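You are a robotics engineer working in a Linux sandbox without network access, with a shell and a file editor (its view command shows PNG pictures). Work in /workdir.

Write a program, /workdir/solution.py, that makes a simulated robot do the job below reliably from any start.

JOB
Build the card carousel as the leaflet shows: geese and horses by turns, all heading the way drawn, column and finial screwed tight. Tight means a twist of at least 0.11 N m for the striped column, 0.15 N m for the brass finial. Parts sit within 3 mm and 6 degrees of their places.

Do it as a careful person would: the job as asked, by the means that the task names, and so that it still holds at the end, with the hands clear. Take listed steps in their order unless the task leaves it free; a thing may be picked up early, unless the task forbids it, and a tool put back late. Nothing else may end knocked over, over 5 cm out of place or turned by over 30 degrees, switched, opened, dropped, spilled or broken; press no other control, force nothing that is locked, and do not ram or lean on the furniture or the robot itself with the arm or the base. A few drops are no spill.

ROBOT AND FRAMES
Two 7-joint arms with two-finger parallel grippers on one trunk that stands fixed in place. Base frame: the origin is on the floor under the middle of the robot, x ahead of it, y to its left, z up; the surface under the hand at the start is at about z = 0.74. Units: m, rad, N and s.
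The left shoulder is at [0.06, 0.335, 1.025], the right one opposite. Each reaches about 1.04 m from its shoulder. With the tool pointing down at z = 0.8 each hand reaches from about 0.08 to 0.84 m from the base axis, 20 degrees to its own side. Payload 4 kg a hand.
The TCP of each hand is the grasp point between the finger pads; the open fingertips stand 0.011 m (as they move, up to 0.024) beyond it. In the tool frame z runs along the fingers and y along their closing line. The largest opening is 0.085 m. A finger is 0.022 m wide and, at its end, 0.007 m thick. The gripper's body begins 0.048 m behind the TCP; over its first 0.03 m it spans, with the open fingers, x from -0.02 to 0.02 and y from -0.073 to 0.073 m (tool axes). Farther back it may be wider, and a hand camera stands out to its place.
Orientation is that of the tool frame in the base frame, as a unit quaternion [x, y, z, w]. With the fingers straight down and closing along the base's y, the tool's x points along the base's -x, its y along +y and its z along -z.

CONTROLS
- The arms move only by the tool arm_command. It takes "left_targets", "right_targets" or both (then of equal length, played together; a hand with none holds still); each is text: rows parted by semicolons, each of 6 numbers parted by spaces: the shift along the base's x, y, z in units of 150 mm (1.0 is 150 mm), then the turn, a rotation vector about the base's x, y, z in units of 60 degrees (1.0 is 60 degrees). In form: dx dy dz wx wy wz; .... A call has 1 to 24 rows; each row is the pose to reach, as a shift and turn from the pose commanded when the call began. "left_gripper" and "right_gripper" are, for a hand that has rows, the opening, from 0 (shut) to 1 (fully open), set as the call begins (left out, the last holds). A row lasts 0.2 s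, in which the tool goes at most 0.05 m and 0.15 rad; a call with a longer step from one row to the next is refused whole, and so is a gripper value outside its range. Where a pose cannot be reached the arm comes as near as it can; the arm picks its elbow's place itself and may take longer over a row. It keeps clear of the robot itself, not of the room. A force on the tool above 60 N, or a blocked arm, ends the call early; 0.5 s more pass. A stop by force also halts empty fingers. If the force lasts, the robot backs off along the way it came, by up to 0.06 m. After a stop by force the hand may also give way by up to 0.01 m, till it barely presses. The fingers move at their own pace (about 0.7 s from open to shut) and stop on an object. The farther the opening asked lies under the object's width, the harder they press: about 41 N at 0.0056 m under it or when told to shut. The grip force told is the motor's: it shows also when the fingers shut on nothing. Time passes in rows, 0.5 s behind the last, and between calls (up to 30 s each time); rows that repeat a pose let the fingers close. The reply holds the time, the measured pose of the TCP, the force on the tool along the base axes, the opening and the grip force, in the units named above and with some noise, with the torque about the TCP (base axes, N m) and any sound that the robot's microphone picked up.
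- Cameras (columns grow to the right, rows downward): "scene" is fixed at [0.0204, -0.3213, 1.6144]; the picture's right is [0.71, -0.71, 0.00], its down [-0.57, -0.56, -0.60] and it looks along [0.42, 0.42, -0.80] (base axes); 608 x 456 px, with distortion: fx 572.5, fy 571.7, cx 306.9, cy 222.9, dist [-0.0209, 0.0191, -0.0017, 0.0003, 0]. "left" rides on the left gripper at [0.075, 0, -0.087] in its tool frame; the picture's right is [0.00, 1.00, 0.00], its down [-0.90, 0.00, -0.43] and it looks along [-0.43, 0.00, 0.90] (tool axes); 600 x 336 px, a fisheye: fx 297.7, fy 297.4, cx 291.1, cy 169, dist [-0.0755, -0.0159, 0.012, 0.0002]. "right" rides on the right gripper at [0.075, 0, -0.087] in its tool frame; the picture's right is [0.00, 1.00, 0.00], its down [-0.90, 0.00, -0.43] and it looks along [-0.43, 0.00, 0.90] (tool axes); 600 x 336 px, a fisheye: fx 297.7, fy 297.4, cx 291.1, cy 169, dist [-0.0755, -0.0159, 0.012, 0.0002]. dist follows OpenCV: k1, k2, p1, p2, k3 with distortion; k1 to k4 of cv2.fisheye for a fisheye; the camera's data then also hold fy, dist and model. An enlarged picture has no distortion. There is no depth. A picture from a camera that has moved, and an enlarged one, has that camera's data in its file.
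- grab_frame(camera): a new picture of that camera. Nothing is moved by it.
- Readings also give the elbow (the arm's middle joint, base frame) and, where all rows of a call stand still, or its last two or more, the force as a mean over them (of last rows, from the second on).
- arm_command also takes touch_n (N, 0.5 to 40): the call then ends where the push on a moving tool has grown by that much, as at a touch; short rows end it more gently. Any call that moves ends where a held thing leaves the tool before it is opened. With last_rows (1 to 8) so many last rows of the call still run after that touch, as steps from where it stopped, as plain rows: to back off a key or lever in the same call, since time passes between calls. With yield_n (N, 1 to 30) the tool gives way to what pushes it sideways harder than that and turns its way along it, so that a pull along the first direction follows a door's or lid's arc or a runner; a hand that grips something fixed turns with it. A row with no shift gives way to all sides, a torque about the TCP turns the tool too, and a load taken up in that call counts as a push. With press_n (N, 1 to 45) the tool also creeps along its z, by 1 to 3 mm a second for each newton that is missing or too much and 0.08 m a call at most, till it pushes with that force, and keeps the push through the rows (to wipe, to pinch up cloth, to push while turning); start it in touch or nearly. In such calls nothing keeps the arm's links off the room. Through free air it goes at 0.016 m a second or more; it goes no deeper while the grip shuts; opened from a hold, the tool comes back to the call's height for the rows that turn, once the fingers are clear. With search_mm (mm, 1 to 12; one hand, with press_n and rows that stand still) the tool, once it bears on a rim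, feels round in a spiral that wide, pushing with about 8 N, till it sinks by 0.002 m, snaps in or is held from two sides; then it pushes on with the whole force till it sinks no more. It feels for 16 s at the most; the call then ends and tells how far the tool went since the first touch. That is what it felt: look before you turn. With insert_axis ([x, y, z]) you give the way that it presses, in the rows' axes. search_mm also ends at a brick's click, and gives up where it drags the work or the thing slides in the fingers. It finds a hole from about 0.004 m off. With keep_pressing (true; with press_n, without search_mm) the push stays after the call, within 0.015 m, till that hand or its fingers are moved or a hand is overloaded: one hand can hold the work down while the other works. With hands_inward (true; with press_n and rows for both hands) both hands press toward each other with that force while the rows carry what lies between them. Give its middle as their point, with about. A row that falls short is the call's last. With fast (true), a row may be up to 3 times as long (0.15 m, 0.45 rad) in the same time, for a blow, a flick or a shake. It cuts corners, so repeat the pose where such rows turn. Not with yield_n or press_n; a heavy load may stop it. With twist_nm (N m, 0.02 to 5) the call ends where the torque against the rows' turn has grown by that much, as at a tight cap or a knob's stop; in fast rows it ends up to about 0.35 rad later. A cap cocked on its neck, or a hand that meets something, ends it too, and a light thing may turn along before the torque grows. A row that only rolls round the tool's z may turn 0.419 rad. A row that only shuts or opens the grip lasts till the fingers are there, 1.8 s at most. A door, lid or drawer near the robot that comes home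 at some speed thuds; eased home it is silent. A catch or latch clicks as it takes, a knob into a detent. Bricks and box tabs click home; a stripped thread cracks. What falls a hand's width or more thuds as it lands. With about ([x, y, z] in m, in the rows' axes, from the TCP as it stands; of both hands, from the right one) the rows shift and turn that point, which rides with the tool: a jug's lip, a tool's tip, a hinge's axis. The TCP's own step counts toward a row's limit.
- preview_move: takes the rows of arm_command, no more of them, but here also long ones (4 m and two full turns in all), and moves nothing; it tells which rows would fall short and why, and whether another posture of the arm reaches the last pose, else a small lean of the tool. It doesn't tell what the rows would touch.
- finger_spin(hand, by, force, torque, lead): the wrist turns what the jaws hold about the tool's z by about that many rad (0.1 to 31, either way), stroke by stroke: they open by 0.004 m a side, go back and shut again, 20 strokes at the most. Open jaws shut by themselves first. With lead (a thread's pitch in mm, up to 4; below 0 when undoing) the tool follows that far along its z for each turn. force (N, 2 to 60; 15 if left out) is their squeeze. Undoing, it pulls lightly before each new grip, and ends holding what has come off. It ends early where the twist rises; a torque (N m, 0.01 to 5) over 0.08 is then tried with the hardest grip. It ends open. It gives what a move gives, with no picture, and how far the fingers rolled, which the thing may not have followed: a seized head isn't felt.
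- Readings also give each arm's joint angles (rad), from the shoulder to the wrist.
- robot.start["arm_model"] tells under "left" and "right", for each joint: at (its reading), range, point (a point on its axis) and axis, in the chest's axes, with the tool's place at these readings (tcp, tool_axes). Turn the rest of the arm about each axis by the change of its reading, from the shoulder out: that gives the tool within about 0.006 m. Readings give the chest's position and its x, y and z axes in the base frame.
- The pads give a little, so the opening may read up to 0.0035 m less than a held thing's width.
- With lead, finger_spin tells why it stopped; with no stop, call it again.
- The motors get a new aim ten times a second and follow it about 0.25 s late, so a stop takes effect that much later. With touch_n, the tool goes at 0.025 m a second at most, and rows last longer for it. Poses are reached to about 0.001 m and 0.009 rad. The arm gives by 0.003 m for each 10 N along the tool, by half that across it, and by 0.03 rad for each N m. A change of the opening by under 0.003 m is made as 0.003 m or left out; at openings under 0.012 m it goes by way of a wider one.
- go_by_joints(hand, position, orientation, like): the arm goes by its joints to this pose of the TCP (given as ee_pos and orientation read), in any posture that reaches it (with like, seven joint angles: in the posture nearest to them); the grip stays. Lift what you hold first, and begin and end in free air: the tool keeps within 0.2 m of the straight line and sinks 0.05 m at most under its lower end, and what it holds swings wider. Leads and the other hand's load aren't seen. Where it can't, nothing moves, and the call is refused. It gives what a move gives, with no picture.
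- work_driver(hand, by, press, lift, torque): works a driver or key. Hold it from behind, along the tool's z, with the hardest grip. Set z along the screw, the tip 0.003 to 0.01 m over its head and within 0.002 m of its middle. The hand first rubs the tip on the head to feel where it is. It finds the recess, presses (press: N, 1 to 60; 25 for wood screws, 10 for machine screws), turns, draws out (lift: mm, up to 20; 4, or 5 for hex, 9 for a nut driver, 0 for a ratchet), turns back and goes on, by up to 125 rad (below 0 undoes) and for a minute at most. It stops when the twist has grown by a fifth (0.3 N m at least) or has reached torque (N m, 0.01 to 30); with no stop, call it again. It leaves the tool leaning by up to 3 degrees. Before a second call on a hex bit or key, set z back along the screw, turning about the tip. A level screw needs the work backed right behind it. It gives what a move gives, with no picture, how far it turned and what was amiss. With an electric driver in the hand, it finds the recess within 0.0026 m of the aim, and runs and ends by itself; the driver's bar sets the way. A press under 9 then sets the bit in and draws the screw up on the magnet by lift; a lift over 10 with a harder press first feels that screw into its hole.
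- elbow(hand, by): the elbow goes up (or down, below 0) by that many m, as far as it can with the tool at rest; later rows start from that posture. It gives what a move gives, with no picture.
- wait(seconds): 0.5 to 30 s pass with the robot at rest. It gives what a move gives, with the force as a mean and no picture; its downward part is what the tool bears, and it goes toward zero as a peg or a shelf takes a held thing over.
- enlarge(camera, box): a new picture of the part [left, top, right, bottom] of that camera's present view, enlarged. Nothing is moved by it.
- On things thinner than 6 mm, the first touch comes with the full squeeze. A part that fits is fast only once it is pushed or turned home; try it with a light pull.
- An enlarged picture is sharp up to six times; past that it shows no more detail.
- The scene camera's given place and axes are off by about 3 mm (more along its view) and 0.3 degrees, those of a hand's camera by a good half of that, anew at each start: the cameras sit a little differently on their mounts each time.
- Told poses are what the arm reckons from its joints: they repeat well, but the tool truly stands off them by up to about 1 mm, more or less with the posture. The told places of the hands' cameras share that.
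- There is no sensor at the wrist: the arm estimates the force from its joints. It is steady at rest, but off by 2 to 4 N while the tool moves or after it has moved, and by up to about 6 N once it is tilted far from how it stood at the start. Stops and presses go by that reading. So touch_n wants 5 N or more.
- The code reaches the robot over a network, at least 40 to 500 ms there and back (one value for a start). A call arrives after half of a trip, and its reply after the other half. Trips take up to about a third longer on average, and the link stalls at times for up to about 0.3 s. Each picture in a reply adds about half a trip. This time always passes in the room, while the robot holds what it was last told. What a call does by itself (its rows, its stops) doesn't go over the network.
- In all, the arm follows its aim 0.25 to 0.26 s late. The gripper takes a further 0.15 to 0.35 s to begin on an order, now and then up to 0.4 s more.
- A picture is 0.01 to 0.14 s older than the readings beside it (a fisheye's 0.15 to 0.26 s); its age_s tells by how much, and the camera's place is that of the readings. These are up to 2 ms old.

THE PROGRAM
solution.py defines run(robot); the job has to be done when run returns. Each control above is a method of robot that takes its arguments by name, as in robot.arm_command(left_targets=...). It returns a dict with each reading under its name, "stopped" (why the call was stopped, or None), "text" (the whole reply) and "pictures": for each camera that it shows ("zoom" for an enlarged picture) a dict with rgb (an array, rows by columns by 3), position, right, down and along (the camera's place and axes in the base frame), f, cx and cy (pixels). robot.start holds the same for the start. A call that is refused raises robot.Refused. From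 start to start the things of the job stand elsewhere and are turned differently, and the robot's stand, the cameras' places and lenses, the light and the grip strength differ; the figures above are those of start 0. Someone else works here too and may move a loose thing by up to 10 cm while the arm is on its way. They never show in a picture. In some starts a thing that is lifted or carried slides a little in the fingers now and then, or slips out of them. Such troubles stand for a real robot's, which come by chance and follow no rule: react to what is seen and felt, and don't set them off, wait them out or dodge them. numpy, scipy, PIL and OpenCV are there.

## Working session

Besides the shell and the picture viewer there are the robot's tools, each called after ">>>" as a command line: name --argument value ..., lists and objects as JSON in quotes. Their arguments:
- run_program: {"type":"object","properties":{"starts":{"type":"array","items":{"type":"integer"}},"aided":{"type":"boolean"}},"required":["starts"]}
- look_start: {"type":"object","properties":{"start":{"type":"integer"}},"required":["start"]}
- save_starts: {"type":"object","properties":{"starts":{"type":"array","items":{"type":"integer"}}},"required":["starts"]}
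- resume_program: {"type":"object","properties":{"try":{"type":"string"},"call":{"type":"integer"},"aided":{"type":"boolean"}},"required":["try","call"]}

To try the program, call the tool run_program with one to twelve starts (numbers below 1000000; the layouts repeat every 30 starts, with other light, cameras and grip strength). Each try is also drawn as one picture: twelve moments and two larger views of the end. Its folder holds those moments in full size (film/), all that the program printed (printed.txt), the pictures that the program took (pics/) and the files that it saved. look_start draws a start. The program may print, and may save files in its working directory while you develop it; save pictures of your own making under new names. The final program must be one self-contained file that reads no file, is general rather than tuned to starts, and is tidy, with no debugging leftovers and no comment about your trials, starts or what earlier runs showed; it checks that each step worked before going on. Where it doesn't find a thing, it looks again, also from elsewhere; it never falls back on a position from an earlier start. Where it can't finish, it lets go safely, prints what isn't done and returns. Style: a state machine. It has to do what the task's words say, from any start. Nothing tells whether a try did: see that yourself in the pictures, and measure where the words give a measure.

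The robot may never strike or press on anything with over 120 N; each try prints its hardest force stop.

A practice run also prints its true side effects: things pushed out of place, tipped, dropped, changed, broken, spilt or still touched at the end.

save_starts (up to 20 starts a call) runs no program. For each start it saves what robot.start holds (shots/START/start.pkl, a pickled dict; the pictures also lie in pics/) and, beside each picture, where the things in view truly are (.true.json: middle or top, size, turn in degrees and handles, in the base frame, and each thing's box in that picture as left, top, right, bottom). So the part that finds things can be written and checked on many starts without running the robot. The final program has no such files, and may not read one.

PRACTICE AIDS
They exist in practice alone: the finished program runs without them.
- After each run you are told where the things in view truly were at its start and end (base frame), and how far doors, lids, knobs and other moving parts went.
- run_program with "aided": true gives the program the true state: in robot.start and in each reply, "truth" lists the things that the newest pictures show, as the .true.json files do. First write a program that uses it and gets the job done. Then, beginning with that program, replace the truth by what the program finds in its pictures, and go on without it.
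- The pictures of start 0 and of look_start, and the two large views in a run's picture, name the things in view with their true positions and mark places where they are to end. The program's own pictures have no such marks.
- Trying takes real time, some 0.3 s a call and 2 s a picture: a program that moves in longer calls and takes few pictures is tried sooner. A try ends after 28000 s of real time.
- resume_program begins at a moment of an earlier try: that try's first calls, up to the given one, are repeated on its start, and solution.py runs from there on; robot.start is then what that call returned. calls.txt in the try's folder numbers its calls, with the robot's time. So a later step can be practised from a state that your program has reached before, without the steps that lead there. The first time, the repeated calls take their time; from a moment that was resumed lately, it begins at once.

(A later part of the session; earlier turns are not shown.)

```bash
cd /workdir && cat src/40_plan.py
```

```text
# ---------------------------------------------------------------- plans

HOVER = 25 * MM
ALOFT = 1.14  # a height at which a hand is well above all that stands on the table


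def cheapest(options, further_cost, confirm, tries=40):
    """Of options (cost, ...), the one whose cost plus its further cost is least and that is confirmed, or None.

    Further costs are worked out only as far as is needed, and so many options are put to the test at the most.
    """
    heap = [(cost, k, False, option) for k, (cost, *option) in enumerate(options)]
    heapify(heap)
    while heap and heap[0][0] < np.inf and tries:
        cost, k, complete, option = heappop(heap)
        if not complete:
            heappush(heap, (cost + further_cost(*option), k, True, option))
        elif confirm(*option):
            return (cost, *option)
        tries -= complete
    return None


def tightness(gap, least, easy):
    """The cost of passing something at this distance."""
    return np.inf if gap < least else 2 * max(0.0, (easy - gap) / (easy - least)) ** 2


def detour(hand, pose):
    return 0.5 * np.linalg.norm(pose.p - hand.pose.p, axis=-1) + 0.04 * turn_between(pose, hand.pose)


def over(tool, opening, top, margin=HOVER):
    """The tool's pose drawn back from a thing with this top, till the fingers are above it by the margin."""
    lowest = tool.point(np.concatenate(finger_surfaces(opening)))[:, 2].min()
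    return tool.shifted((top + margin - lowest) * way_out(tool))


class Pilot:
    """Moves the hands through free air, one at a time and with the other one out of the way."""

    def __init__(self, hands, room):
        self.hands, self.room = hands, room

    def other(self, hand):
        return self.hands[hand is self.hands[0]]

    def bulk(self, hand):
        """Points on the hand and on what it holds, in the tool's axes."""
        points, load = hand_surface(round(hand.width, 3)), self.room.load_of(hand)
        return np.concatenate([points, load.pose(Pose()).point(load.part.kind.surface)]) if load else points

    def reaches(self, hand, pose, *onward):
        """Whether the arm gets to this pose, and from there straight to the onward ones."""
        self.make_ready(hand)
        return any(hand.can_follow(hand.way(hand.pose, pose, straighten=share), *onward) for share in (0, 1))

    def travel(self, hand, goal, opening=None):
        self.make_ready(hand)
        if opening and abs(hand.width - opening) > 2 * MM:
            hand.grip(opening)
        self.go(hand, goal)

    def make_ready(self, hand):
        """Parks the other hand, and this one too if its wrist has flipped over."""
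        self.park(self.other(hand))
        if hand.joints[5] < 0:
            self.park(hand)

    def park(self, hand):
        """Takes the hand to its rest, where there is room to get an arm out of an odd posture."""
        if np.linalg.norm(hand.pose.p - hand.rest.p) > 10 * MM:
            self.go(hand, hand.rest)
        if np.abs(hand.joints - EASY_POSTURE).max() > 1.5:
            hand.swing(hand.rest, EASY_POSTURE)

    def go(self, hand, goal):
        """Up, across and down to the goal."""
        points = self.bulk(hand)
        if min(self.room.gap(goal.shifted(rise * EZ).point(points)) for rise in np.arange(0, 0.1, 0.015)) < 2 * MM:
            raise Trouble(f"no room for the {hand.side} hand")
        route = self.route(hand, goal)
        if not route:
            self.disentangle(hand)
            route = self.route(hand, goal)
        if not route:
            raise Trouble(f"no clear way for the {hand.side} hand")
        way = hand.way(*route)
        if way.p[0, 2] > hand.pose.p[2] + 0.1 * MM:
            hand.move(way[0])
            way = hand.way(hand.pose, *route[1:])
        hand.follow(way)
        if way.p[-1, 2] > goal.p[2] + 0.1 * MM:
            hand.move(goal)

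    def route(self, hand, goal):
        """The arguments of the lowest and straightest way across that is clear and within reach, or None."""
        start, points = hand.pose, self.bulk(hand)
        aside = heading(bearing(goal.p - start.p) + np.pi / 2)
        bows = [(0.0, 0 * EZ, 0), (0.2, 0 * EZ, 1), (0.5, 0.08 * EZ, 1), (0.9, 0.16 * EZ, 1)]
        bows += [(0.2 + 4 * abs(k), k * aside, 0.5) for k in (-0.2, -0.1, 0.1, 0.2)]
        options = [(4 * rise + cost, *(Pose(at_height(p.p, max(p.p[2], min(start.p[2], goal.p[2]) + rise)), p.R)
                                       for p in (start, goal)), bow, straighten)
                   for rise in np.arange(0, 0.3, 0.02) for cost, bow, straighten in bows]

        def further_cost(*option):
            way = hand.way(*option)
            effort = hand.effort(way, 1.3).max()
            clear = effort < np.inf and all(
                pose.point(points)[:, 2].min() > MAT_Z + 10 * MM and self.room.gap(pose.point(points)) > 14 * MM
                for pose in [way[0]] + thinned(way, 0.02, 0.1))
            return 0.3 * effort if clear else np.inf

        choice = cheapest(options, further_cost, lambda *option: hand.can_follow(hand.way(*option), goal))
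        return choice and choice[1:]

    @staticmethod
    def disentangle(hand):
        """Frees an arm that finds no way on from where it is: by the joints it goes aloft, then over its rest."""
        shifts = grid(0.06, 0.12 * EX, 0.12 * EY)
        poses = [Pose(at_height(hand.pose.p + shift, ALOFT), tool_axes(yaw))
                 for shift in shifts for yaw in degrees(0, 360, 45)]
        costs = hand.effort(Pose.stack(poses), 1.3) + 8 * detour(hand, Pose.stack(poses))
        if cheapest(zip(costs, poses), lambda pose: 0, lambda pose: hand.swing(pose, hand.joints)):
            hand.swing(Pose(at_height(hand.rest.p, ALOFT), hand.rest.R), EASY_POSTURE)


class Planner:
    """Chooses hands, grips, places and viewpoints that the arms reach with room to spare."""

    def __init__(self, pilot):
        self.pilot, self.hands, self.room = pilot, pilot.hands, pilot.room
        self.random = np.random.default_rng(0)
        self.doubt = 0.0  # how readily the cheapest choice is passed over

    def choose(self, options, further_cost, confirm):
        return cheapest([(cost - self.doubt * self.random.gumbel(), *option) for cost, *option in options],
                        further_cost, confirm)

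    def access(self, part, pose, grip):
        """The cost of bringing an open hand down to a part at this pose, and away again."""
        on_shaft = not part.kind.foot and level_distance(pose.p, self.room.carousel.p) < 10 * MM
        without = [part] + (self.room.mounted() if on_shaft else [])
        tool = pose @ grip.tool
        points = tool.point(hand_surface(grip.opening))
        if self.room.over_floor(points) < -0.3 * MM:
            return np.inf
        gap = min(self.room.gap(points + rise * way_out(tool), without) for rise in (0, 0.015, 0.035, 0.06))
        bumps = sum(np.linalg.norm(tool.p - bump.p) < 6 * MM and turn_between(tool, bump) < 20 * DEG
                    for bump in self.room.bumps)
        return tightness(gap, 0.5 * MM, 14 * MM) + 2 * MM / (gap + 0.1 * MM) + 2 * bumps

    def place(self, hand, part, grip, places, previews=40):
        """The best of the places (cost, pose) for a part that is held like this, as (cost, pose)."""
        tools = Pose.stack([pose for _, pose in places]) @ grip.tool
        rise = np.clip(part.kind.mouth + 40 * MM - places[0][1].p[2], 0.1 if part.kind in FIGURES else 0.05, 0.1) * EZ
        effort = np.maximum(hand.effort(tools), hand.effort(tools.shifted(rise)))
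        if part.kind.foot:
            effort[tools.R[:, 2, 2] > -np.cos(50 * DEG)] = np.inf  # the camera would be too low to see the seat

        def confirm(pose):
            return not previews or self.pilot.reaches(hand, pose.shifted(rise) @ grip.tool, pose @ grip.tool)

        return cheapest([(cost + e, pose) for (cost, pose), e in zip(places, effort)],
                        lambda pose: self.access(part, pose, grip), confirm, max(previews, 1))

    def transfer(self, part, places):
        """The best way to take a part to one of the places, as (cost, hand, grip); None if there is none."""
        def further_cost(hand, grip):
            cost = self.access(part, part.pose, grip)
            place = cost < np.inf and self.place(hand, part, grip, places, previews=0)
            return cost + place[0] if place else np.inf

        def confirm(hand, grip):
            tool = part.pose @ grip.tool
            return (self.pilot.reaches(hand, over(tool, grip.opening, part.top, 2 * HOVER), tool)
                    and self.place(hand, part, grip, places, previews=3))

        choices = part.kind.lying_grips if part.lying else part.kind.grips
        if not places or not choices:
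            return None
        tools, options = Pose.stack([part.pose @ grip.tool for grip in choices]), []
        for hand in self.hands:
            costs = np.maximum(hand.effort(tools), hand.effort(tools.shifted(0.08 * EZ))) + 0.3 * detour(hand, tools)
            options += [(cost + grip.dislike, hand, grip) for cost, grip in zip(costs, choices)]
        return self.choose(options, further_cost, confirm)

    def way_stations(self, part):
        """Places on the mat for a part that cannot go to its seat in one grip: upright, or else laid handily."""
        kind = part.kind
        spots = [] if kind.foot else self.room.free_spots(part, kind.radius + 30 * MM)[:14]
        places = [(0.02 * k, Pose(spot).spun(yaw)) for k, spot in enumerate(spots) for yaw in degrees(0, 360, 20)]
        for spot in self.room.free_spots(part, kind.size + 20 * MM)[:12] if part.lying else []:
            for pose in kind.fallen(30 * DEG, (MAT_Z + 2 * MM,)):
                steep = Pose(spot, tool_axes(bearing(pose.R[:, 2]), -45 * DEG))
                cramped = tightness(self.room.gap(steep.point(hand_surface(20 * MM)), [part]), 4 * MM, 20 * MM)
                effort = min(hand.effort(steep) for hand in self.hands)
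                places.append((2.5 + cramped + effort, pose.shifted(at_height(spot, 0))))
        return places

    def turning(self, parts, angle):
        """The best way to turn one of these mounted parts about the carousel's axis, as (cost, hand, part, grip)."""
        def poses(part, grip):
            tool = part.pose @ grip.tool
            arc = [tool.turned(a * EZ, self.room.carousel.p) for a in np.linspace(0, angle, 9)]
            return [over(tool, grip.opening, part.top)] + arc

        return self.choose([(grip.dislike + hand.effort(Pose.stack(poses(part, grip))).max(), hand, part, grip)
                            for hand in self.hands for part in parts for grip in part.kind.grips
                            if part.kind.foot or not grip.dislike],
                           lambda hand, part, grip: self.access(part, part.pose, grip),
                           lambda hand, part, grip: self.pilot.reaches(hand, *poses(part, grip)))

    def viewpoint(self, hands, target, size, part=None, unlike=None, yaws=degrees(0, 360, 15), tilts=(-15, 0, 12, 25)):
        """The best hand and pose from which to look at the target point, as (cost, hand, pose).

        It suits the part, if one is given, and differs well from the view given as unlike.
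        """
        def further_cost(hand, pose):
            sight_line = line((pose @ CAMERA).p, target, 24)[:-2, 0]
            hidden = 1.0 if part and self.room.gap(sight_line, [part]) < 8 * MM else 0.0
            return hidden + tightness(self.room.gap(pose.point(self.pilot.bulk(hand))), 15 * MM, 30 * MM)

        sight = CAMERA.R @ unit([0, -0.14, 1])
        poses = [Pose(target, tool_axes(yaw, tilt * DEG)) @ Pose(-CAMERA.p - (size + 0.16 + farther) * sight)
                 for yaw in yaws for tilt in tilts for farther in (0, 0.05)]
        stacked = Pose.stack(poses)
        costs = 2 * np.linalg.norm(stacked.p - target, axis=1)
        if part:
            _, across, along = np.abs((stacked.R @ sight) @ part.pose.R).T
            costs += 6 * np.maximum(0, along - np.cos(28 * DEG)) ** 0.5
            if part.kind.period == 2 * np.pi:
                costs += (2 if unlike else 4) * np.maximum(0, 0.6 - across)
        if unlike:
            costs += 30 * np.maximum(0, (stacked.R @ sight) @ unit(target - unlike.eye) - np.cos(35 * DEG))
        return self.choose([(cost, hand, pose) for hand in hands
                            for cost, pose in zip(costs + hand.effort(stacked) + detour(hand, stacked), poses)],
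                           further_cost, self.pilot.reaches)

    def sighting(self, axes, target):
        """A pose from which the target point is seen past the load, with these axes if that can be."""
        hand, points = self.room.load.hand, self.pilot.bulk(self.room.load.hand)
        ahead, aside = (0.03, 0.45) if self.room.load.part.kind.radius > 40 * MM else (-0.12, 0.25)
        poses = [Pose(target, axes).spun(yaw) @ Pose(-CAMERA.p - distance * sight) for yaw in degrees(-90, 91, 30)
                 for sight in unit([(ahead, aside, 1), (ahead, -aside, 1)])
                 for distance in np.arange(0.13, 0.36, 0.015)]
        stacked = Pose.stack(poses)
        costs = (hand.effort(stacked) + 0.3 * detour(hand, stacked) + 1.5 * turn_between(stacked, Pose(R=axes))
                 + 8 * np.linalg.norm((stacked @ CAMERA).p - target, axis=1))
        return self.choose(zip(costs, poses),
                           lambda pose: tightness(self.room.gap(pose.point(points)), 18 * MM, 25 * MM),
                           lambda pose: self.pilot.reaches(hand, pose))

    def station(self, hand, camera, tilt):
        """A pose with the camera at this point, turned as nearly away from the robot as the arm likes."""
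        options = [(0.15 * yaw ** 2, Pose(camera, tool_axes(np.pi + yaw, tilt)) @ Pose(-CAMERA.p))
                   for yaw in degrees(-60, 61, 15)]
        return cheapest(options, hand.effort, lambda pose: self.pilot.reaches(hand, pose))
```

```bash
cd /workdir && cat src/25_kinds.py
```

```text
# ---------------------------------------------------------------- the kinds of parts

class Prism:
    """A solid along z: a rectangle with these half sides, widened all round by the radius."""

    def __init__(self, low, high, radius=0.0, half=(0, 0), x=0.0):
        self.low, self.high, self.radius, self.half, self.x = low, high, radius, np.array(half), x

    def distance(self, points):
        """How far points lie outside it."""
        x, y, z = points.T
        x, y = np.maximum(np.abs(x - self.x) - self.half[0], 0), np.maximum(np.abs(y) - self.half[1], 0)
        beside = np.maximum(np.sqrt(x * x + y * y) - self.radius, 0)
        beyond = np.maximum(np.maximum(self.low - z, z - self.high), 0)
        return np.sqrt(beside * beside + beyond * beyond)

    def surface(self, spacing=12 * MM):
        corners = np.array([(1, 1, 0), (-1, 1, 0), (-1, -1, 0), (1, -1, 0), (1, 1, 0)]) * np.append(self.half, 0)
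        rim = (ring(0, self.radius, max(8, int(6 * self.radius / spacing))) if self.radius
               else np.concatenate([corners[1:], polygon(corners, spacing)[:, 0]]))
        levels = np.linspace(self.low, self.high, int((self.high - self.low) / (1.5 * spacing)) + 2)
        return np.concatenate([rim + [self.x, 0, z] for z in levels])


def ring(z, radius, count):
    return circle(z, radius, count)[:, 0]


def rings(count, *levels):
    """Points on circles about z, each given in millimetres as its height and radius."""
    return np.concatenate([ring(z * MM, radius * MM, count) for z, radius in levels])


def on_axis(*heights):
    return np.outer(heights, EZ) * MM


def fingertip_reach(opening):
    """How far the fingertips stand beyond the TCP; they swing out on a link as they shut."""
    return np.sqrt(57.5 ** 2 - (opening / MM / 2 - 5.5) ** 2) * MM - 33 * MM


@dataclass
class Grip:
    """A way to hold a part."""
    tool: Pose      # in the part's frame
    width: float
    opening: float  # of the fingers before they shut, and after they let go
    dislike: float = 0.0


def grips(width, lowest, inset, tilts, yaws=range(0, 360, 15), x=0.0):
    """Grips on a thing this wide with no finger lower than lowest.

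    The tool's axis meets the upright through x at inset behind the fingertips. The first tilt is liked best.
    """
    choices, opening = [], width + (14 * MM if width < 10 * MM else 12 * MM)
    for tilt in np.array(tilts) * DEG:
        z = lowest + inset * np.cos(tilt) + FINGER_WIDTH / 2 * abs(np.sin(tilt))
        back = Pose((inset - fingertip_reach(width)) * EZ)
        choices += [Grip(Pose([x, 0, z], tool_axes(yaw * DEG, tilt)) @ back, width, opening,
                         0.7 * abs(tilt - tilts[0] * DEG)) for yaw in yaws]
    return choices


def leaning_grips(width, lowest):
    """Grips on a round part that stands too close to something for an upright hand."""
    return [replace(grip, dislike=1.0) for grip in grips(width, lowest, 3 * MM, (-25, 25), range(0, 360, 30))]


LAID = Pose(R=turn(90 * DEG * EY))  # a round part on its side, with its top towards x
ROUND_ROLLS = [(1.5 * abs(roll), roll) for roll in degrees(-30, 31, 10)]
FACES, EDGES = [(0.0, -90 * DEG), (0.0, 90 * DEG)], [(0.0, 0.0), (0.0, np.pi)]
ON_ITS_SIDE, ON_A_FACE = ((90, 0),), ((90, -90), (90, 90))  # ways to lie, as lean and roll in degrees
ON_AN_EDGE, PROPPED_UP = ((77, 0), (77, 180), (109, 180)), ((2, 0), (15, 0), (28, 0), (41, 0))


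def lying_grips(width, along, depth, rolls=ROUND_ROLLS, spare=12 * MM, dislike=0.0):
    """Grips on a part that lies on its side: upright ones, and such that can stand it up.

    The fingers reach below its axis by the depth, and come down with this much to spare between them.
    rolls are their turns about that axis, each with its dislike.
    """
    return [Grip(LAID.inverse() @ grip.tool.turned(roll * EX, np.zeros(3)), width, width + spare,
                 dislike + 0.3 * grip.dislike + cost)
            for yaw, tilts in ((0, (-45, -55, -35, -20, 0, 15, 30)), (180, (0, -30, -15, 20)))
            for grip in grips(width, -depth, 0.7 * depth, tilts, (yaw,), along) for cost, roll in rolls]


def edge_grips(width, along, dislike=0.0):
    """Grips on the edges of a flat part that lies on either face; the deeper, the better."""
    return [grip for depth in millimetres(3, 2.2, 1.5, 0.8)
            for grip in lying_grips(width, along, depth, FACES, 8 * MM, dislike + 0.3 - 100 * depth)]


@dataclass(eq=False)
class Kind:
    """What is known of a part before it is seen."""
    name: str
    shape: Callable
    patches: list                       # its colours, as it stands
    solids: list                        # its bulk
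    seat: float                         # the height of its foot in the carousel
    rests: tuple = (MAT_Z,)             # heights at which its foot may be found
    period: float = 0.0                 # the turn after which it looks alike; 0 if it is round
    falls: tuple = (PROPPED_UP,)        # the sorts of ways in which it may come to lie
    grips: list = field(default_factory=list)
    lying_grips: list = field(default_factory=list)
    lying_patches: dict = field(default_factory=dict)  # its colours for each such sort, if they differ
    socket: Callable = None             # the shape of what it is put on or in, with the origin at the mouth
    mouth: float = 0.0                  # the height of that mouth
    foot: Callable = None               # for a slim part, the shape of the end that goes in
    beyond_foot: Callable = None
    twist: float = 0.0                  # the least twist that counts as tight, in N m
    run_down: float = 0.0               # how far it is turned briskly down its thread
    home: float = 0.0                   # and how far in all, at the least
    signs: int = 0                      # how many signs of tightness it takes

    def __post_init__(self):
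        self.surface = np.concatenate([solid.surface() for solid in self.solids])
        self.thread = THREAD_LENGTH if self.twist else 0.0
        self.height = self.surface[:, 2].max()
        self.middle = self.height / 2 * EZ
        self.size = np.linalg.norm(self.surface - self.middle, axis=1).max()
        self.radius = np.linalg.norm(self.surface[:, :2], axis=1).max()

    def standing(self, step):
        """The ways in which it may stand over the origin, by steps of turn."""
        return [Pose(z * EZ).spun(yaw) for z in self.rests for yaw in np.arange(0, self.period or step, step)]

    def fallen(self, step, floors, ways=None):
        """The poses in which it may lie on these floors, in the given ways or any, with its middle over the origin."""
        tipped = [Pose(R=turn(lean * DEG * EY)) @ Pose(-self.middle).spun(roll * DEG)
                  for lean, roll in ways or sum(self.falls, ())]
        return [Pose((z - pose.point(self.surface)[:, 2].min()) * EZ).spun(yaw) @ pose
                for pose in tipped for z in floors for yaw in np.arange(0, 2 * np.pi, step)]

    def guesses(self, spotted):
        """How it may be placed where it was spotted, each with its leeway about its middle; the likeliest first."""
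        middle, sector, spin = spotted.point(self.middle), 60 * DEG, 32 if self.period else 0
        yaws = sector * np.array([0, 3, 1, -1, 2, -2] if self.period > sector else [0])
        standing = [(Pose(at_height(middle, z)).spun(spotted.yaw + yaw), leeway(10, 10, 0, (0, 0, spin)))
                    for z in sorted(self.rests, key=lambda z: abs(z - spotted.p[2])) for yaw in yaws]
        if spotted.lean < 45 * DEG:
            tipped = [(spotted, leeway(10, 10, 12, (20, 20, spin)))]
            upright = tipped + standing if spotted.p[2] > max(self.rests) + 3 * MM else standing + tipped
        elif self.foot:
            return [(spotted @ Pose(R=turn(flip * EZ)), leeway(8, 12, 8, (25, 12, 35))) for flip in (0, np.pi)]
        else:
            upright = [(spotted, leeway(6, 10, 0.17 * self.height / MM, (12, 12, 0)))] + standing
        lying = self.fallen(sector, (MAT_Z,)) if self.lying_grips and not self.foot else []
        return upright + [(pose.shifted(at_height(middle, 0)), leeway(8, 10, 10, (32, 25, 0))) for pose in lying]

    def second_guesses(self, pose):
        """For a fallen slim part of which only the pole has been fitted: rolled any way, and with either end first."""
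        poses = [pose, pose.turned(np.pi * pose.R[:, 0], pose.point(self.middle))]
        return [(guess, leeway(3, 3, 10, (4, 4, 180))) for guess in poses if self.foot and pose.lean > 20 * DEG]


def figure(name, body, colour, points):
    own = [Patch(colour, points, 0.7), Patch("gold yellow", on_axis(24, 32, 68, 80, 94), 0.6),
           Patch("white pink", in_plane((-12, 68), (-14, 80), (14, 86)), wanted=False)]
    in_holder = [Patch("wood", millimetres((12, 6, 10), (-12, 6, 10), (12, -6, 10), (-12, -6, 10))),
                 Patch("white pink wood", rings(8, (30, 30)), 0.8, wanted=False)]
    face_up = [Patch(colour, in_plane((-3, 5), (3, 5)), 0.4),
               Patch("gold", in_plane((-11, 21), (11, 21), (-11, 90), (11, 90), (0, 110)), wanted=False)]
    beside_pole = millimetres(*[(0, y, z) for y in (-12, 12) for z in (8, 82, 96)])
    edge_up = [Patch(f"{colour} gold yellow", on_axis(*heights), 0.8) for heights in ((4, 12, 22, 32), (76, 86, 96))]
    edge_up += [Patch(f"{colour} gold", points, wanted=False) for points in (beside_pole, on_axis(-10, 112))]
    solids = [Prism(0, TAB_LENGTH + FIGURE_HEIGHT, half=millimetres(3.5, 1.5)),
              Prism(27 * MM, 74 * MM, half=millimetres(23, 1.5))]
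    return Kind(
        name, joined(lower_pole_shape, upper_pole_shape, card(body)), own + in_holder, solids, DECK_TOP - TAB_LENGTH,
        rests=(HOLDER_TOP - TAB_LENGTH,), period=2 * np.pi, falls=(ON_A_FACE, ON_AN_EDGE),
        grips=grips(FIGURE_THICKNESS, 76 * MM, 17 * MM, (30, 20, 25, 35), (0, 180)),
        lying_grips=(edge_grips(7 * MM, 88 * MM) + edge_grips(22 * MM, 12 * MM, 0.3)
                     + lying_grips(FIGURE_THICKNESS, 88 * MM, 12 * MM, EDGES, 14 * MM)
                     + lying_grips(FIGURE_THICKNESS, 50 * MM, 4 * MM, EDGES, 14 * MM, dislike=0.5)),
        lying_patches={ON_A_FACE: own + face_up, ON_AN_EDGE: own[:1] + edge_up},
        socket=raised(slot_shape, -TAB_LENGTH), mouth=DECK_TOP, foot=tab_shape, beyond_foot=beyond_tab)


BASE = Kind(
    "base", base_shape,
    [Patch("mint", np.concatenate([rings(16, (20, 70)), rings(4, (20, 35))])),
     Patch("mint", rings(16, (20, 83)), wanted=False), Patch("gold yellow", on_axis(35, 45, 55), 0.6)],
    [Prism(0, BASE_HEIGHT, BASE_RADIUS), Prism(BASE_HEIGHT, BASE_HEIGHT + SPINDLE_LENGTH, SHAFT_RADIUS)], MAT_Z)

WASHER = Kind(
    "washer", washer_shape,
    [Patch("blue", rings(8, (4, 11))), Patch("blue", rings(8, (4, 22)), wanted=False)],
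    [Prism(0, WASHER_HEIGHT, WASHER_RADIUS)], BASE_TOP, rests=(MAT_Z + 8 * MM, MAT_Z),
    grips=grips(2 * WASHER_RADIUS, 0.3 * MM, 0, (0,)), socket=shaft_shape, mouth=SPINDLE_TOP)

DECK = Kind(
    "deck", deck_shape,
    [Patch("yellow", np.concatenate([rings(16, (10, 64)), rings(6, (10, 32))])),
     Patch("yellow", rings(16, (10, 78)), wanted=False)],
    [Prism(0, DECK_HEIGHT, DECK_RADIUS), Prism(DECK_HEIGHT, DECK_HEIGHT + DECK_HUB_HEIGHT, DECK_HUB_RADIUS)],
    BASE_TOP + WASHER_HEIGHT, period=60 * DEG,
    grips=grips(2 * DECK_HUB_RADIUS, DECK_HEIGHT + 2 * MM, 6 * MM, (0, -10, -20)),
    socket=shaft_shape, mouth=SPINDLE_TOP)

COLUMN = Kind(
    "column", column_shape,
    [Patch("red pink white", rings(4, (5, 8), (26, 8), (51, 8), (76, 8))),
     Patch("red", rings(5, (11, 7), (41, 7), (71, 7)), 0.3), Patch("gold", on_axis(92, 99, 106, 113, 120, 127), 0.6),
     Patch("red pink", np.concatenate([rings(4, (21, 32), (61, 32)), on_axis(-14, 99, 107)]), wanted=False)],
    [Prism(0, COLUMN_HEIGHT, COLUMN_RADIUS), Prism(COLUMN_HEIGHT, COLUMN_HEIGHT + ROD_LENGTH, SHAFT_RADIUS)],
    COLUMN_TOP - COLUMN_HEIGHT, falls=(ON_ITS_SIDE,),
    grips=grips(2 * COLUMN_RADIUS, COLUMN_HEIGHT - 11 * MM, 0, (0,)) + leaning_grips(2 * COLUMN_RADIUS, 52 * MM),
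    lying_grips=(lying_grips(2 * COLUMN_RADIUS, 58 * MM, 13 * MM)
                 + lying_grips(2 * COLUMN_RADIUS, 58 * MM, 9 * MM, dislike=0.3)
                 + lying_grips(2 * SHAFT_RADIUS, COLUMN_HEIGHT + 27 * MM, 11 * MM, dislike=0.8)
                 + lying_grips(2 * SHAFT_RADIUS, COLUMN_HEIGHT + 27 * MM, 5 * MM, spare=6 * MM, dislike=1.1)
                 + lying_grips(2 * COLUMN_RADIUS, 50 * MM, 5 * MM, spare=6 * MM, dislike=1.0)
                 + lying_grips(2 * COLUMN_RADIUS, 25 * MM, 5 * MM, spare=6 * MM, dislike=1.2)),
    socket=shaft_shape, mouth=SPINDLE_TOP, twist=0.11, run_down=1068 * DEG, home=1086 * DEG, signs=6)

GOOSE = figure("goose", GOOSE_BODY, "white", in_plane((-15, 46), (-8, 41), (5, 43), (8, 50), (11.5, 62), (12, 70)))
HORSE = figure("horse", HORSE_BODY, "pink", in_plane((-10, 50), (-2, 46), (7, 49), (11, 60), (17, 63), (-15, 36)))

CANOPY = Kind(
    "canopy", canopy_shape,
    [Patch("red pink white", np.concatenate([rings(16, (9, 72)), rings(7, (23, 40))])),
     Patch("red", rings(19, (14, 60)), 0.4), Patch("red", rings(19, (6, 86)), wanted=False),
     Patch("yellow", rings(4, (48, 8)), 0.6)],
    [Prism(0, 12 * MM, CANOPY_RADIUS), Prism(12 * MM, 22 * MM, 62 * MM), Prism(22 * MM, 32 * MM, 40 * MM),
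     Prism(32 * MM, CANOPY_HEIGHT, CANOPY_HUB_RADIUS)],
    CANOPY_TOP - CANOPY_HEIGHT,
    grips=grips(2 * CANOPY_HUB_RADIUS, CANOPY_HEIGHT - CANOPY_HUB_HEIGHT + 1 * MM, 6 * MM, (0, -10, -20)),
    socket=raised(shaft_shape, CANOPY_SKIRT), mouth=ROD_TOP - CANOPY_SKIRT)

FINIAL = Kind(
    "finial", finial_shape,
    [Patch("gold yellow", np.concatenate([rings(6, (7, 7)), rings(3, (21, 4))])), Patch("gold", rings(6, (9, 6)), 0.5),
     Patch("yellow wood", rings(10, (7, 21)), wanted=False)],
    [Prism(0, FINIAL_WAIST, FINIAL_RADIUS), Prism(FINIAL_WAIST, FINIAL_HEIGHT, FINIAL_TOP_RADIUS)],
    CANOPY_TOP, falls=(ON_ITS_SIDE,),
    grips=grips(2 * FINIAL_RADIUS, 2 * MM, 0, (0,)) + leaning_grips(2 * FINIAL_RADIUS, 1 * MM),
    lying_grips=lying_grips(2 * FINIAL_RADIUS, 13 * MM, 9 * MM),
    socket=shaft_shape, mouth=ROD_TOP, twist=0.15, run_down=1125 * DEG, home=1175 * DEG, signs=3)

FLAG_PATCHES = [Patch("blue", in_plane((6, 29.5), (6, 34.5), (12, 32)), 0.5),
                Patch("wood", on_axis(18, 26, 34, 42, 50), 0.6)]
FLAG = Kind(
    "flag", flag_shape,
    FLAG_PATCHES + [Patch("wood", rings(6, (11, 8))), Patch("wood blue", rings(8, (11, 26)), 0.8, wanted=False)],
    [Prism(0, FLAG_LENGTH, FLAG_RADIUS), Prism(24 * MM, 40 * MM, half=millimetres(12, 1), x=14 * MM)],
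    FINIAL_TOP - FLAG_DEPTH, period=2 * np.pi, falls=(ON_A_FACE,),
    grips=grips(2 * FLAG_RADIUS, 36 * MM, 12 * MM, (20, 10, 30), (0, 180)),
    lying_grips=edge_grips(2 * FLAG_RADIUS, 45 * MM) + edge_grips(2 * FLAG_RADIUS, 9 * MM, 0.3),
    lying_patches={ON_A_FACE: FLAG_PATCHES + [Patch("wood", on_axis(4, 11), 0.5),
                                              Patch("blue", in_plane((-7, 30), (14, 19), (14, 42)), wanted=False)]},
    socket=socket_shape, mouth=FINIAL_TOP, foot=flag_foot_shape, beyond_foot=beyond_flag_foot)

FIGURES = (GOOSE, HORSE)
STEPS = [WASHER, DECK, COLUMN] + 3 * [GOOSE] + 3 * [HORSE] + [CANOPY, FINIAL, FLAG]
```

```bash
cd /workdir && cat src/35_room.py
```

```text
# ---------------------------------------------------------------- the room

def on_sheet(*places):
    """Points of the leaflet, from millimetres to the right of its middle and up from its foot."""
    return np.array([(up * np.sin(LEAFLET_LEAN), -right, up * np.cos(LEAFLET_LEAN)) for right, up in places]) * MM


def sectors(first):
    """Points in every other sector of the striped disc that the leaflet shows."""
    return on_sheet(*[(127 + 24 * np.cos(a), 50 + 24 * np.sin(a)) for a in degrees(first, 360, 60)])


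def mat_border(margin):
    """Points along the mat's long sides and along its ends, outside it by the margin."""
    x, y = MAT_HALF + margin
    return (np.concatenate([line((s * x, -y, 0), (s * x, y, 0), 10)[:, 0] for s in (-1, 1)]),
            np.concatenate([line((-x, s * y, 0), (x, s * y, 0), 6)[:, 0] for s in (-1, 1)]))


MAT_PATCHES = ([Patch("green", points, 0.9) for points in mat_border(-6 * MM)]
               + [Patch("green", points, wanted=False) for points in mat_border(6 * MM)])
LEAFLET_PATCHES = [Patch("red", sectors(15), 0.8), Patch("white wood", sectors(45), 0.8),
                   Patch("red pink", on_sheet((-24, 59), (51, 152)), 0.6),
                   Patch("yellow green", on_sheet((-24, 30), (-151, 115), (-50, 115), (51, 115)), 0.7),
                   Patch("white wood", on_sheet(*[(right, up) for right in (-195, -108, 30, 190) for up in (16, 90)]))]
LEAFLET = Prism(0, LEAFLET_LENGTH, half=(30 * MM, LEAFLET_HALF_WIDTH), x=30 * MM)
SHEET = Pose(R=turn(LEAFLET_LEAN * EY))
HOLDER = Prism(0, 13 * MM, 11 * MM)
BESIDE_THE_MAT = [(Pose(side * (MAT_HALF[1] + 0.37) * EY), Prism(0, 0.12, half=(0.4, 0.3))) for side in (-1, 1)]
FAR = 50 * MM
LOW_FLOORS = ((MAT_Z + TABLE_Z) / 2, MAT_Z + 8 * MM)  # under a part that has fallen, flat or propped
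HIGH_FLOORS = {BASE: BASE_TOP, DECK: DECK_TOP + 2 * MM, CANOPY: CANOPY_TOP - 26 * MM}  # the same on the carousel


@dataclass(eq=False)
class Part:
    kind: Kind
    pose: Pose = None      # None while it has not been seen
    mounted: bool = False  # put into its seat
    turned: float = 0.0    # down its thread
    tight: bool = False
    checked: bool = False  # seen to sit in its seat

    @property
    def middle(self):
        return self.pose.point(self.kind.middle)

    @property
    def top(self):
        return self.pose.point(self.kind.surface)[:, 2].max()

    @property
    def lying(self):
        return self.pose.lean > 45 * DEG


@dataclass
class Load:
    """A part in a hand."""
    hand: Hand
    part: Part
    grip: Grip
    source: Pose       # where it was taken from
    goal: Pose = None  # where it is being put

    @property
    def taken_lying(self):
        return self.source.lean > 45 * DEG

    @property
    def edge_on(self):
        """Whether the hand's camera lies in the plane of a flat part."""
        return abs(self.grip.tool.R[1, 1]) > 0.7

    def pose(self, tool=None):
        """Where the part is, or would be with the tool at this pose."""
        return (tool or self.hand.pose) @ self.grip.tool.inverse()

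    def place_at(self, pose, tool=None):
        """Notes that the part is at this pose."""
        self.grip = replace(self.grip, tool=pose.inverse() @ (tool or self.hand.pose))


class Room:
    """Where everything is thought to be."""

    def __init__(self):
        self.parts = [Part(BASE, mounted=True, checked=True)] + [Part(kind) for kind in STEPS]
        self.mat = self.leaflet = None
        self.carousel = Pose()  # on its axis at z = 0, turned as the deck is
        self.holders = []
        self.load = None
        self.leads = []      # further poses at which the survey may have seen the sought part
        self.left_at = None  # where that part has left the hand
        self.blanks = []     # points at which it was not found
        self.bumps = []      # poses that a hand could not get down to

    def mounted(self, *kinds):
        return [part for part in self.parts if part.mounted and (part.kind in kinds or not kinds)]

    def loose(self, kind):
        return [part for part in self.parts if part.kind is kind and not part.mounted]

    def to_do(self):
        """The kinds of the parts that are not yet in their places, in the leaflet's order."""
        return [part.kind for part in self.parts if not part.checked]

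    def load_of(self, hand):
        return self.load if self.load and self.load.hand is hand else None

    def add_to_carousel(self, part, pose):
        part.pose, part.mounted = pose, True
        if part.kind is DECK:
            self.carousel = Pose(self.carousel.p, pose.R)

    def move_carousel(self, pose):
        for part in self.mounted():
            part.pose = pose @ self.carousel.inverse() @ (part.pose or Pose(part.kind.seat * EZ))
        self.carousel = pose

    def on_mat(self, points, margin=0.0):
        return (np.abs(self.mat.inverse().point(points)[..., :2]) < MAT_HALF + margin).all(-1)

    def over_floor(self, points):
        """The least height of the points above mat and table."""
        return (points[..., 2] - np.where(self.on_mat(points, 4 * MM), MAT_Z, TABLE_Z)).min()

    def gap(self, points, without=()):
        """The least distance of the points from everything that stands on the table, up to FAR."""
        if self.mat is None:
            return FAR
        points = points[points[:, 2] < TABLE_Z + LEAFLET_LENGTH + FAR]
        low, high = points.min(0, initial=np.inf) - FAR, points.max(0, initial=-np.inf) + FAR
        solids = [(self.leaflet @ SHEET, LEAFLET)] + [(self.mat @ pose, solid) for pose, solid in BESIDE_THE_MAT]
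        solids += [(holder, HOLDER) for holder in self.holders if HOLDER_TOP > low[2]]
        for part in self.standing_about():
            if part not in without and (np.maximum(low - part.middle, part.middle - high) < part.kind.size).all():
                solids += [(part.pose, solid) for solid in part.kind.solids]
        return min(solid.distance((points - pose.p) @ pose.R).min(initial=FAR) for pose, solid in solids)

    def standing_about(self):
        """The parts that have been seen and are not in a hand."""
        return [part for part in self.parts if part.pose and not (self.load and self.load.part is part)]

    def read(self, survey, sought):
        """Takes from a survey where the mat, the leaflet, the carousel and the loose parts are.

        The larger parts are placed first. The sought part, if there is one, may also have fallen.
        """
        if self.mat is None:
            self.read_furniture(survey)
        self.read_carousel(survey)
        loose = [part for part in self.parts if not part.mounted and not (self.load and self.load.part is part)]
        for part in loose:
            part.pose = None
        for kind in sorted({part.kind for part in loose}, key=lambda kind: (-kind.size, kind.name)):
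            lying = kind.fallen(8 * DEG, LOW_FLOORS[:1]) if kind is COLUMN else []
            spotted = self.spot(survey, kind, kind.patches, kind.standing(10 * DEG) + lying, self.on_table)
            for part in loose:
                if part.kind is kind and part is not sought and spotted:
                    part.pose = spotted.pop(0)[1]
            if sought in loose and sought.kind is kind:
                self.leads = self.leads_for(survey, kind, spotted)
                sought.pose = self.leads.pop(0) if self.leads else None
        if not self.holders:
            self.holders = [Pose(at_height(part.pose.p, MAT_Z)) for part in self.parts
                            if part.pose and part.kind in (WASHER, GOOSE, HORSE, FLAG)]

    def spot(self, survey, kind, patches, attitudes, region):
        """Where a loose part may be, as (merit, pose), best first; a place that a bulky part takes up counts less."""
        bulky = [(part.pose, solid) for part in self.standing_about() if not part.kind.foot
                 for solid in part.kind.solids]

        def vacancy(pose):
            points = pose.point(kind.surface)
            taken = np.any([solid.distance((points - at.p) @ at.R) < MM for at, solid in bulky], axis=0)
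            return max(1 - 3 * taken.mean(), 0.1)

        found = survey.search(patches, attitudes, region, 30) if attitudes else []
        return sorted([(merit * vacancy(pose), pose) for merit, pose in found if merit > 0.03], key=lambda f: -f[0])

    def leads_for(self, survey, kind, standing):
        """The poses at which to look for the sought part, the likeliest first."""
        def weighed(merit, pose):
            middle = pose.point(kind.middle)
            off = level_distance(middle, self.left_at.point(kind.middle)) if self.left_at else 0.0
            tried = sum(np.linalg.norm(middle - blank) < 15 * MM for blank in self.blanks)
            return merit * (0.15 + np.exp(-(off / 0.13) ** 2)) * 0.4 ** tried, pose

        def best(found, count):
            return sorted([weighed(*lead) for lead in found], key=lambda lead: -lead[0])[:count]

        high_floors = [HIGH_FLOORS[part.kind] for part in self.mounted(*HIGH_FLOORS)]
        fallen = [lead for floors, region in ((LOW_FLOORS, self.on_table), (high_floors, self.on_carousel))
                  for ways in kind.falls
                  for lead in self.spot(survey, kind, kind.lying_patches.get(ways, kind.patches),
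                                        kind.fallen((4 if kind.foot else 10) * DEG, floors, ways), region)]
        found = best(standing, 3) + [(merit * (1.0 if self.left_at else 0.25), pose) for merit, pose in best(fallen, 4)]
        leads = [pose for _, pose in sorted(found, key=lambda lead: -lead[0])]
        seated = self.left_at and self.on_carousel(self.left_at.p) and self.left_at.p[2] < kind.mouth
        return [self.left_at] + leads if seated else leads

    def read_furniture(self, survey):
        (mat_merit, mat), = survey.search(MAT_PATCHES, [Pose(MAT_Z * EZ).spun(a) for a in degrees(-12, 13, 1)])
        (merit, leaflet), = survey.search(LEAFLET_PATCHES, [Pose(TABLE_Z * EZ).spun(a) for a in degrees(-20, 21, 1)])
        if min(mat_merit, merit) < 0.05:
            raise Trouble("the mat or the leaflet is not in sight")
        self.mat, self.leaflet = mat, leaflet

    def fit_leaflet_behind(self, part):
        """Puts the leaflet back as far as a well measured part seems to reach into it."""
        x, y, _ = (self.leaflet @ SHEET).inverse().point(part.pose.point(part.kind.surface)).T
        depth = x[np.abs(y) < LEAFLET_HALF_WIDTH - 20 * MM].max(initial=0.0)
        self.leaflet = self.leaflet @ Pose(min(depth / np.cos(LEAFLET_LEAN), 8 * MM) * EX)

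    def read_carousel(self, survey):
        widest = self.widest()
        (merit, axis), = survey.search(widest.patches, [Pose(widest.seat * EZ)], lambda p: self.on_mat(p, -20 * MM))
        if merit < 0.05:
            raise Trouble("the carousel is not in sight")
        pose = Pose(at_height(axis.p, 0), self.carousel.R)
        if widest is DECK and self.riders():
            patches = [Patch(patch.colours, (self.carousel.inverse() @ part.pose).point(patch.points), patch.share)
                       for part in self.mounted(*FIGURES) for patch in part.kind.patches[:2]]
            (_, spun), = survey.search(patches, [Pose(R=pose.R).spun(a) for a in degrees(0, 360, 6)],
                                       lambda p: np.linalg.norm(p - pose.p, axis=-1) < 5 * MM)
            pose = Pose(pose.p, spun.R)
        self.move_carousel(pose)

    def on_table(self, points):
        """How well a loose part may be at these points: on or near the mat, and before the leaflet."""
        on_plan, on_mat = self.leaflet.inverse().point(points), self.mat.inverse().point(points)
        return (((on_plan[..., 0] < 0) | (np.abs(on_plan[..., 1]) > LEAFLET_HALF_WIDTH))
                * self.on_mat(points, np.array([0.2, 0.06])) * np.where(on_mat[..., 0] > -MAT_HALF[0] - 0.02, 1.0, 0.3))

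    def on_carousel(self, points):
        return np.linalg.norm((points - self.carousel.p)[..., :2], axis=-1) < BASE_RADIUS + 20 * MM

    def widest(self):
        """The kind of the uppermost disc of the carousel."""
        return self.mounted(BASE, DECK, CANOPY)[-1].kind

    def carousel_shape(self):
        """The outlines of what is seen of the carousel from above, in the frame of its uppermost disc."""
        widest, last = self.widest(), [part.kind for part in self.mounted() if part.kind not in FIGURES][-1]
        shapes = [raised(disc_shape if kind is DECK else kind.shape, kind.seat - widest.seat)
                  for kind in dict.fromkeys([widest, last])]
        if widest is DECK:
            taken = self.riders()
            shapes += [moved(lower_pole_shape if k in taken else slot_shape, seat) for k, seat in enumerate(SEATS)]
        return joined(*shapes)

    def riders(self):
        """The kinds of the mounted figures, by the numbers of their seats."""
        return {round(bearing(self.carousel.inverse().point(part.pose.p)) / DECK.period) % len(SEATS): part.kind
                for part in self.mounted(*FIGURES)}

    def seats(self, kind):
        """The places in the carousel for the next part of this kind, each with a cost."""
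        if kind not in FIGURES:
            on_axis_at = Pose(at_height(self.carousel.p, kind.seat))
            return [(0.5 * abs(a) if kind is FLAG else 0.0, on_axis_at.spun(self.mat.yaw - np.pi / 2 + a))
                    for a in degrees(-180, 180, 15)]
        taken = self.riders()
        return [(0.0, self.carousel.shifted(DECK.seat * EZ) @ seat) for k, seat in enumerate(SEATS)
                if k not in taken and all((other is kind) == ((k - j) % 2 == 0) for j, other in taken.items())]

    def places(self, kind, any_slot):
        """The seats for a part; a figure may, if so told, first be stood in any free slot and either way round."""
        slots = [(1.0, self.carousel.shifted(DECK.seat * EZ) @ seat.spun(flip)) for k, seat in enumerate(SEATS)
                 for flip in (0, np.pi) if kind in FIGURES and any_slot and k not in self.riders()]
        return self.seats(kind) + slots

    def is_seat(self, kind, pose):
        return any(level_distance(pose.p, seat.p) < 5 * MM and turn_between(pose, seat) < 10 * DEG
                   for _, seat in self.seats(kind))

    def free_spots(self, part, room):
        """Points on the mat with this much room round them, the nearest to the carousel first."""
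        around = np.concatenate([on_axis(5), ring(5 * MM, room - 20 * MM, 16), rings(12, (80, 55), (125, 55))])
        spots = sorted(self.mat.point(grid(30 * MM, 0.12 * EX, 0.33 * EY)),
                       key=lambda spot: level_distance(spot, self.carousel.p))
        return [spot for spot in spots if self.gap(spot + around, [part]) > 20 * MM]
```

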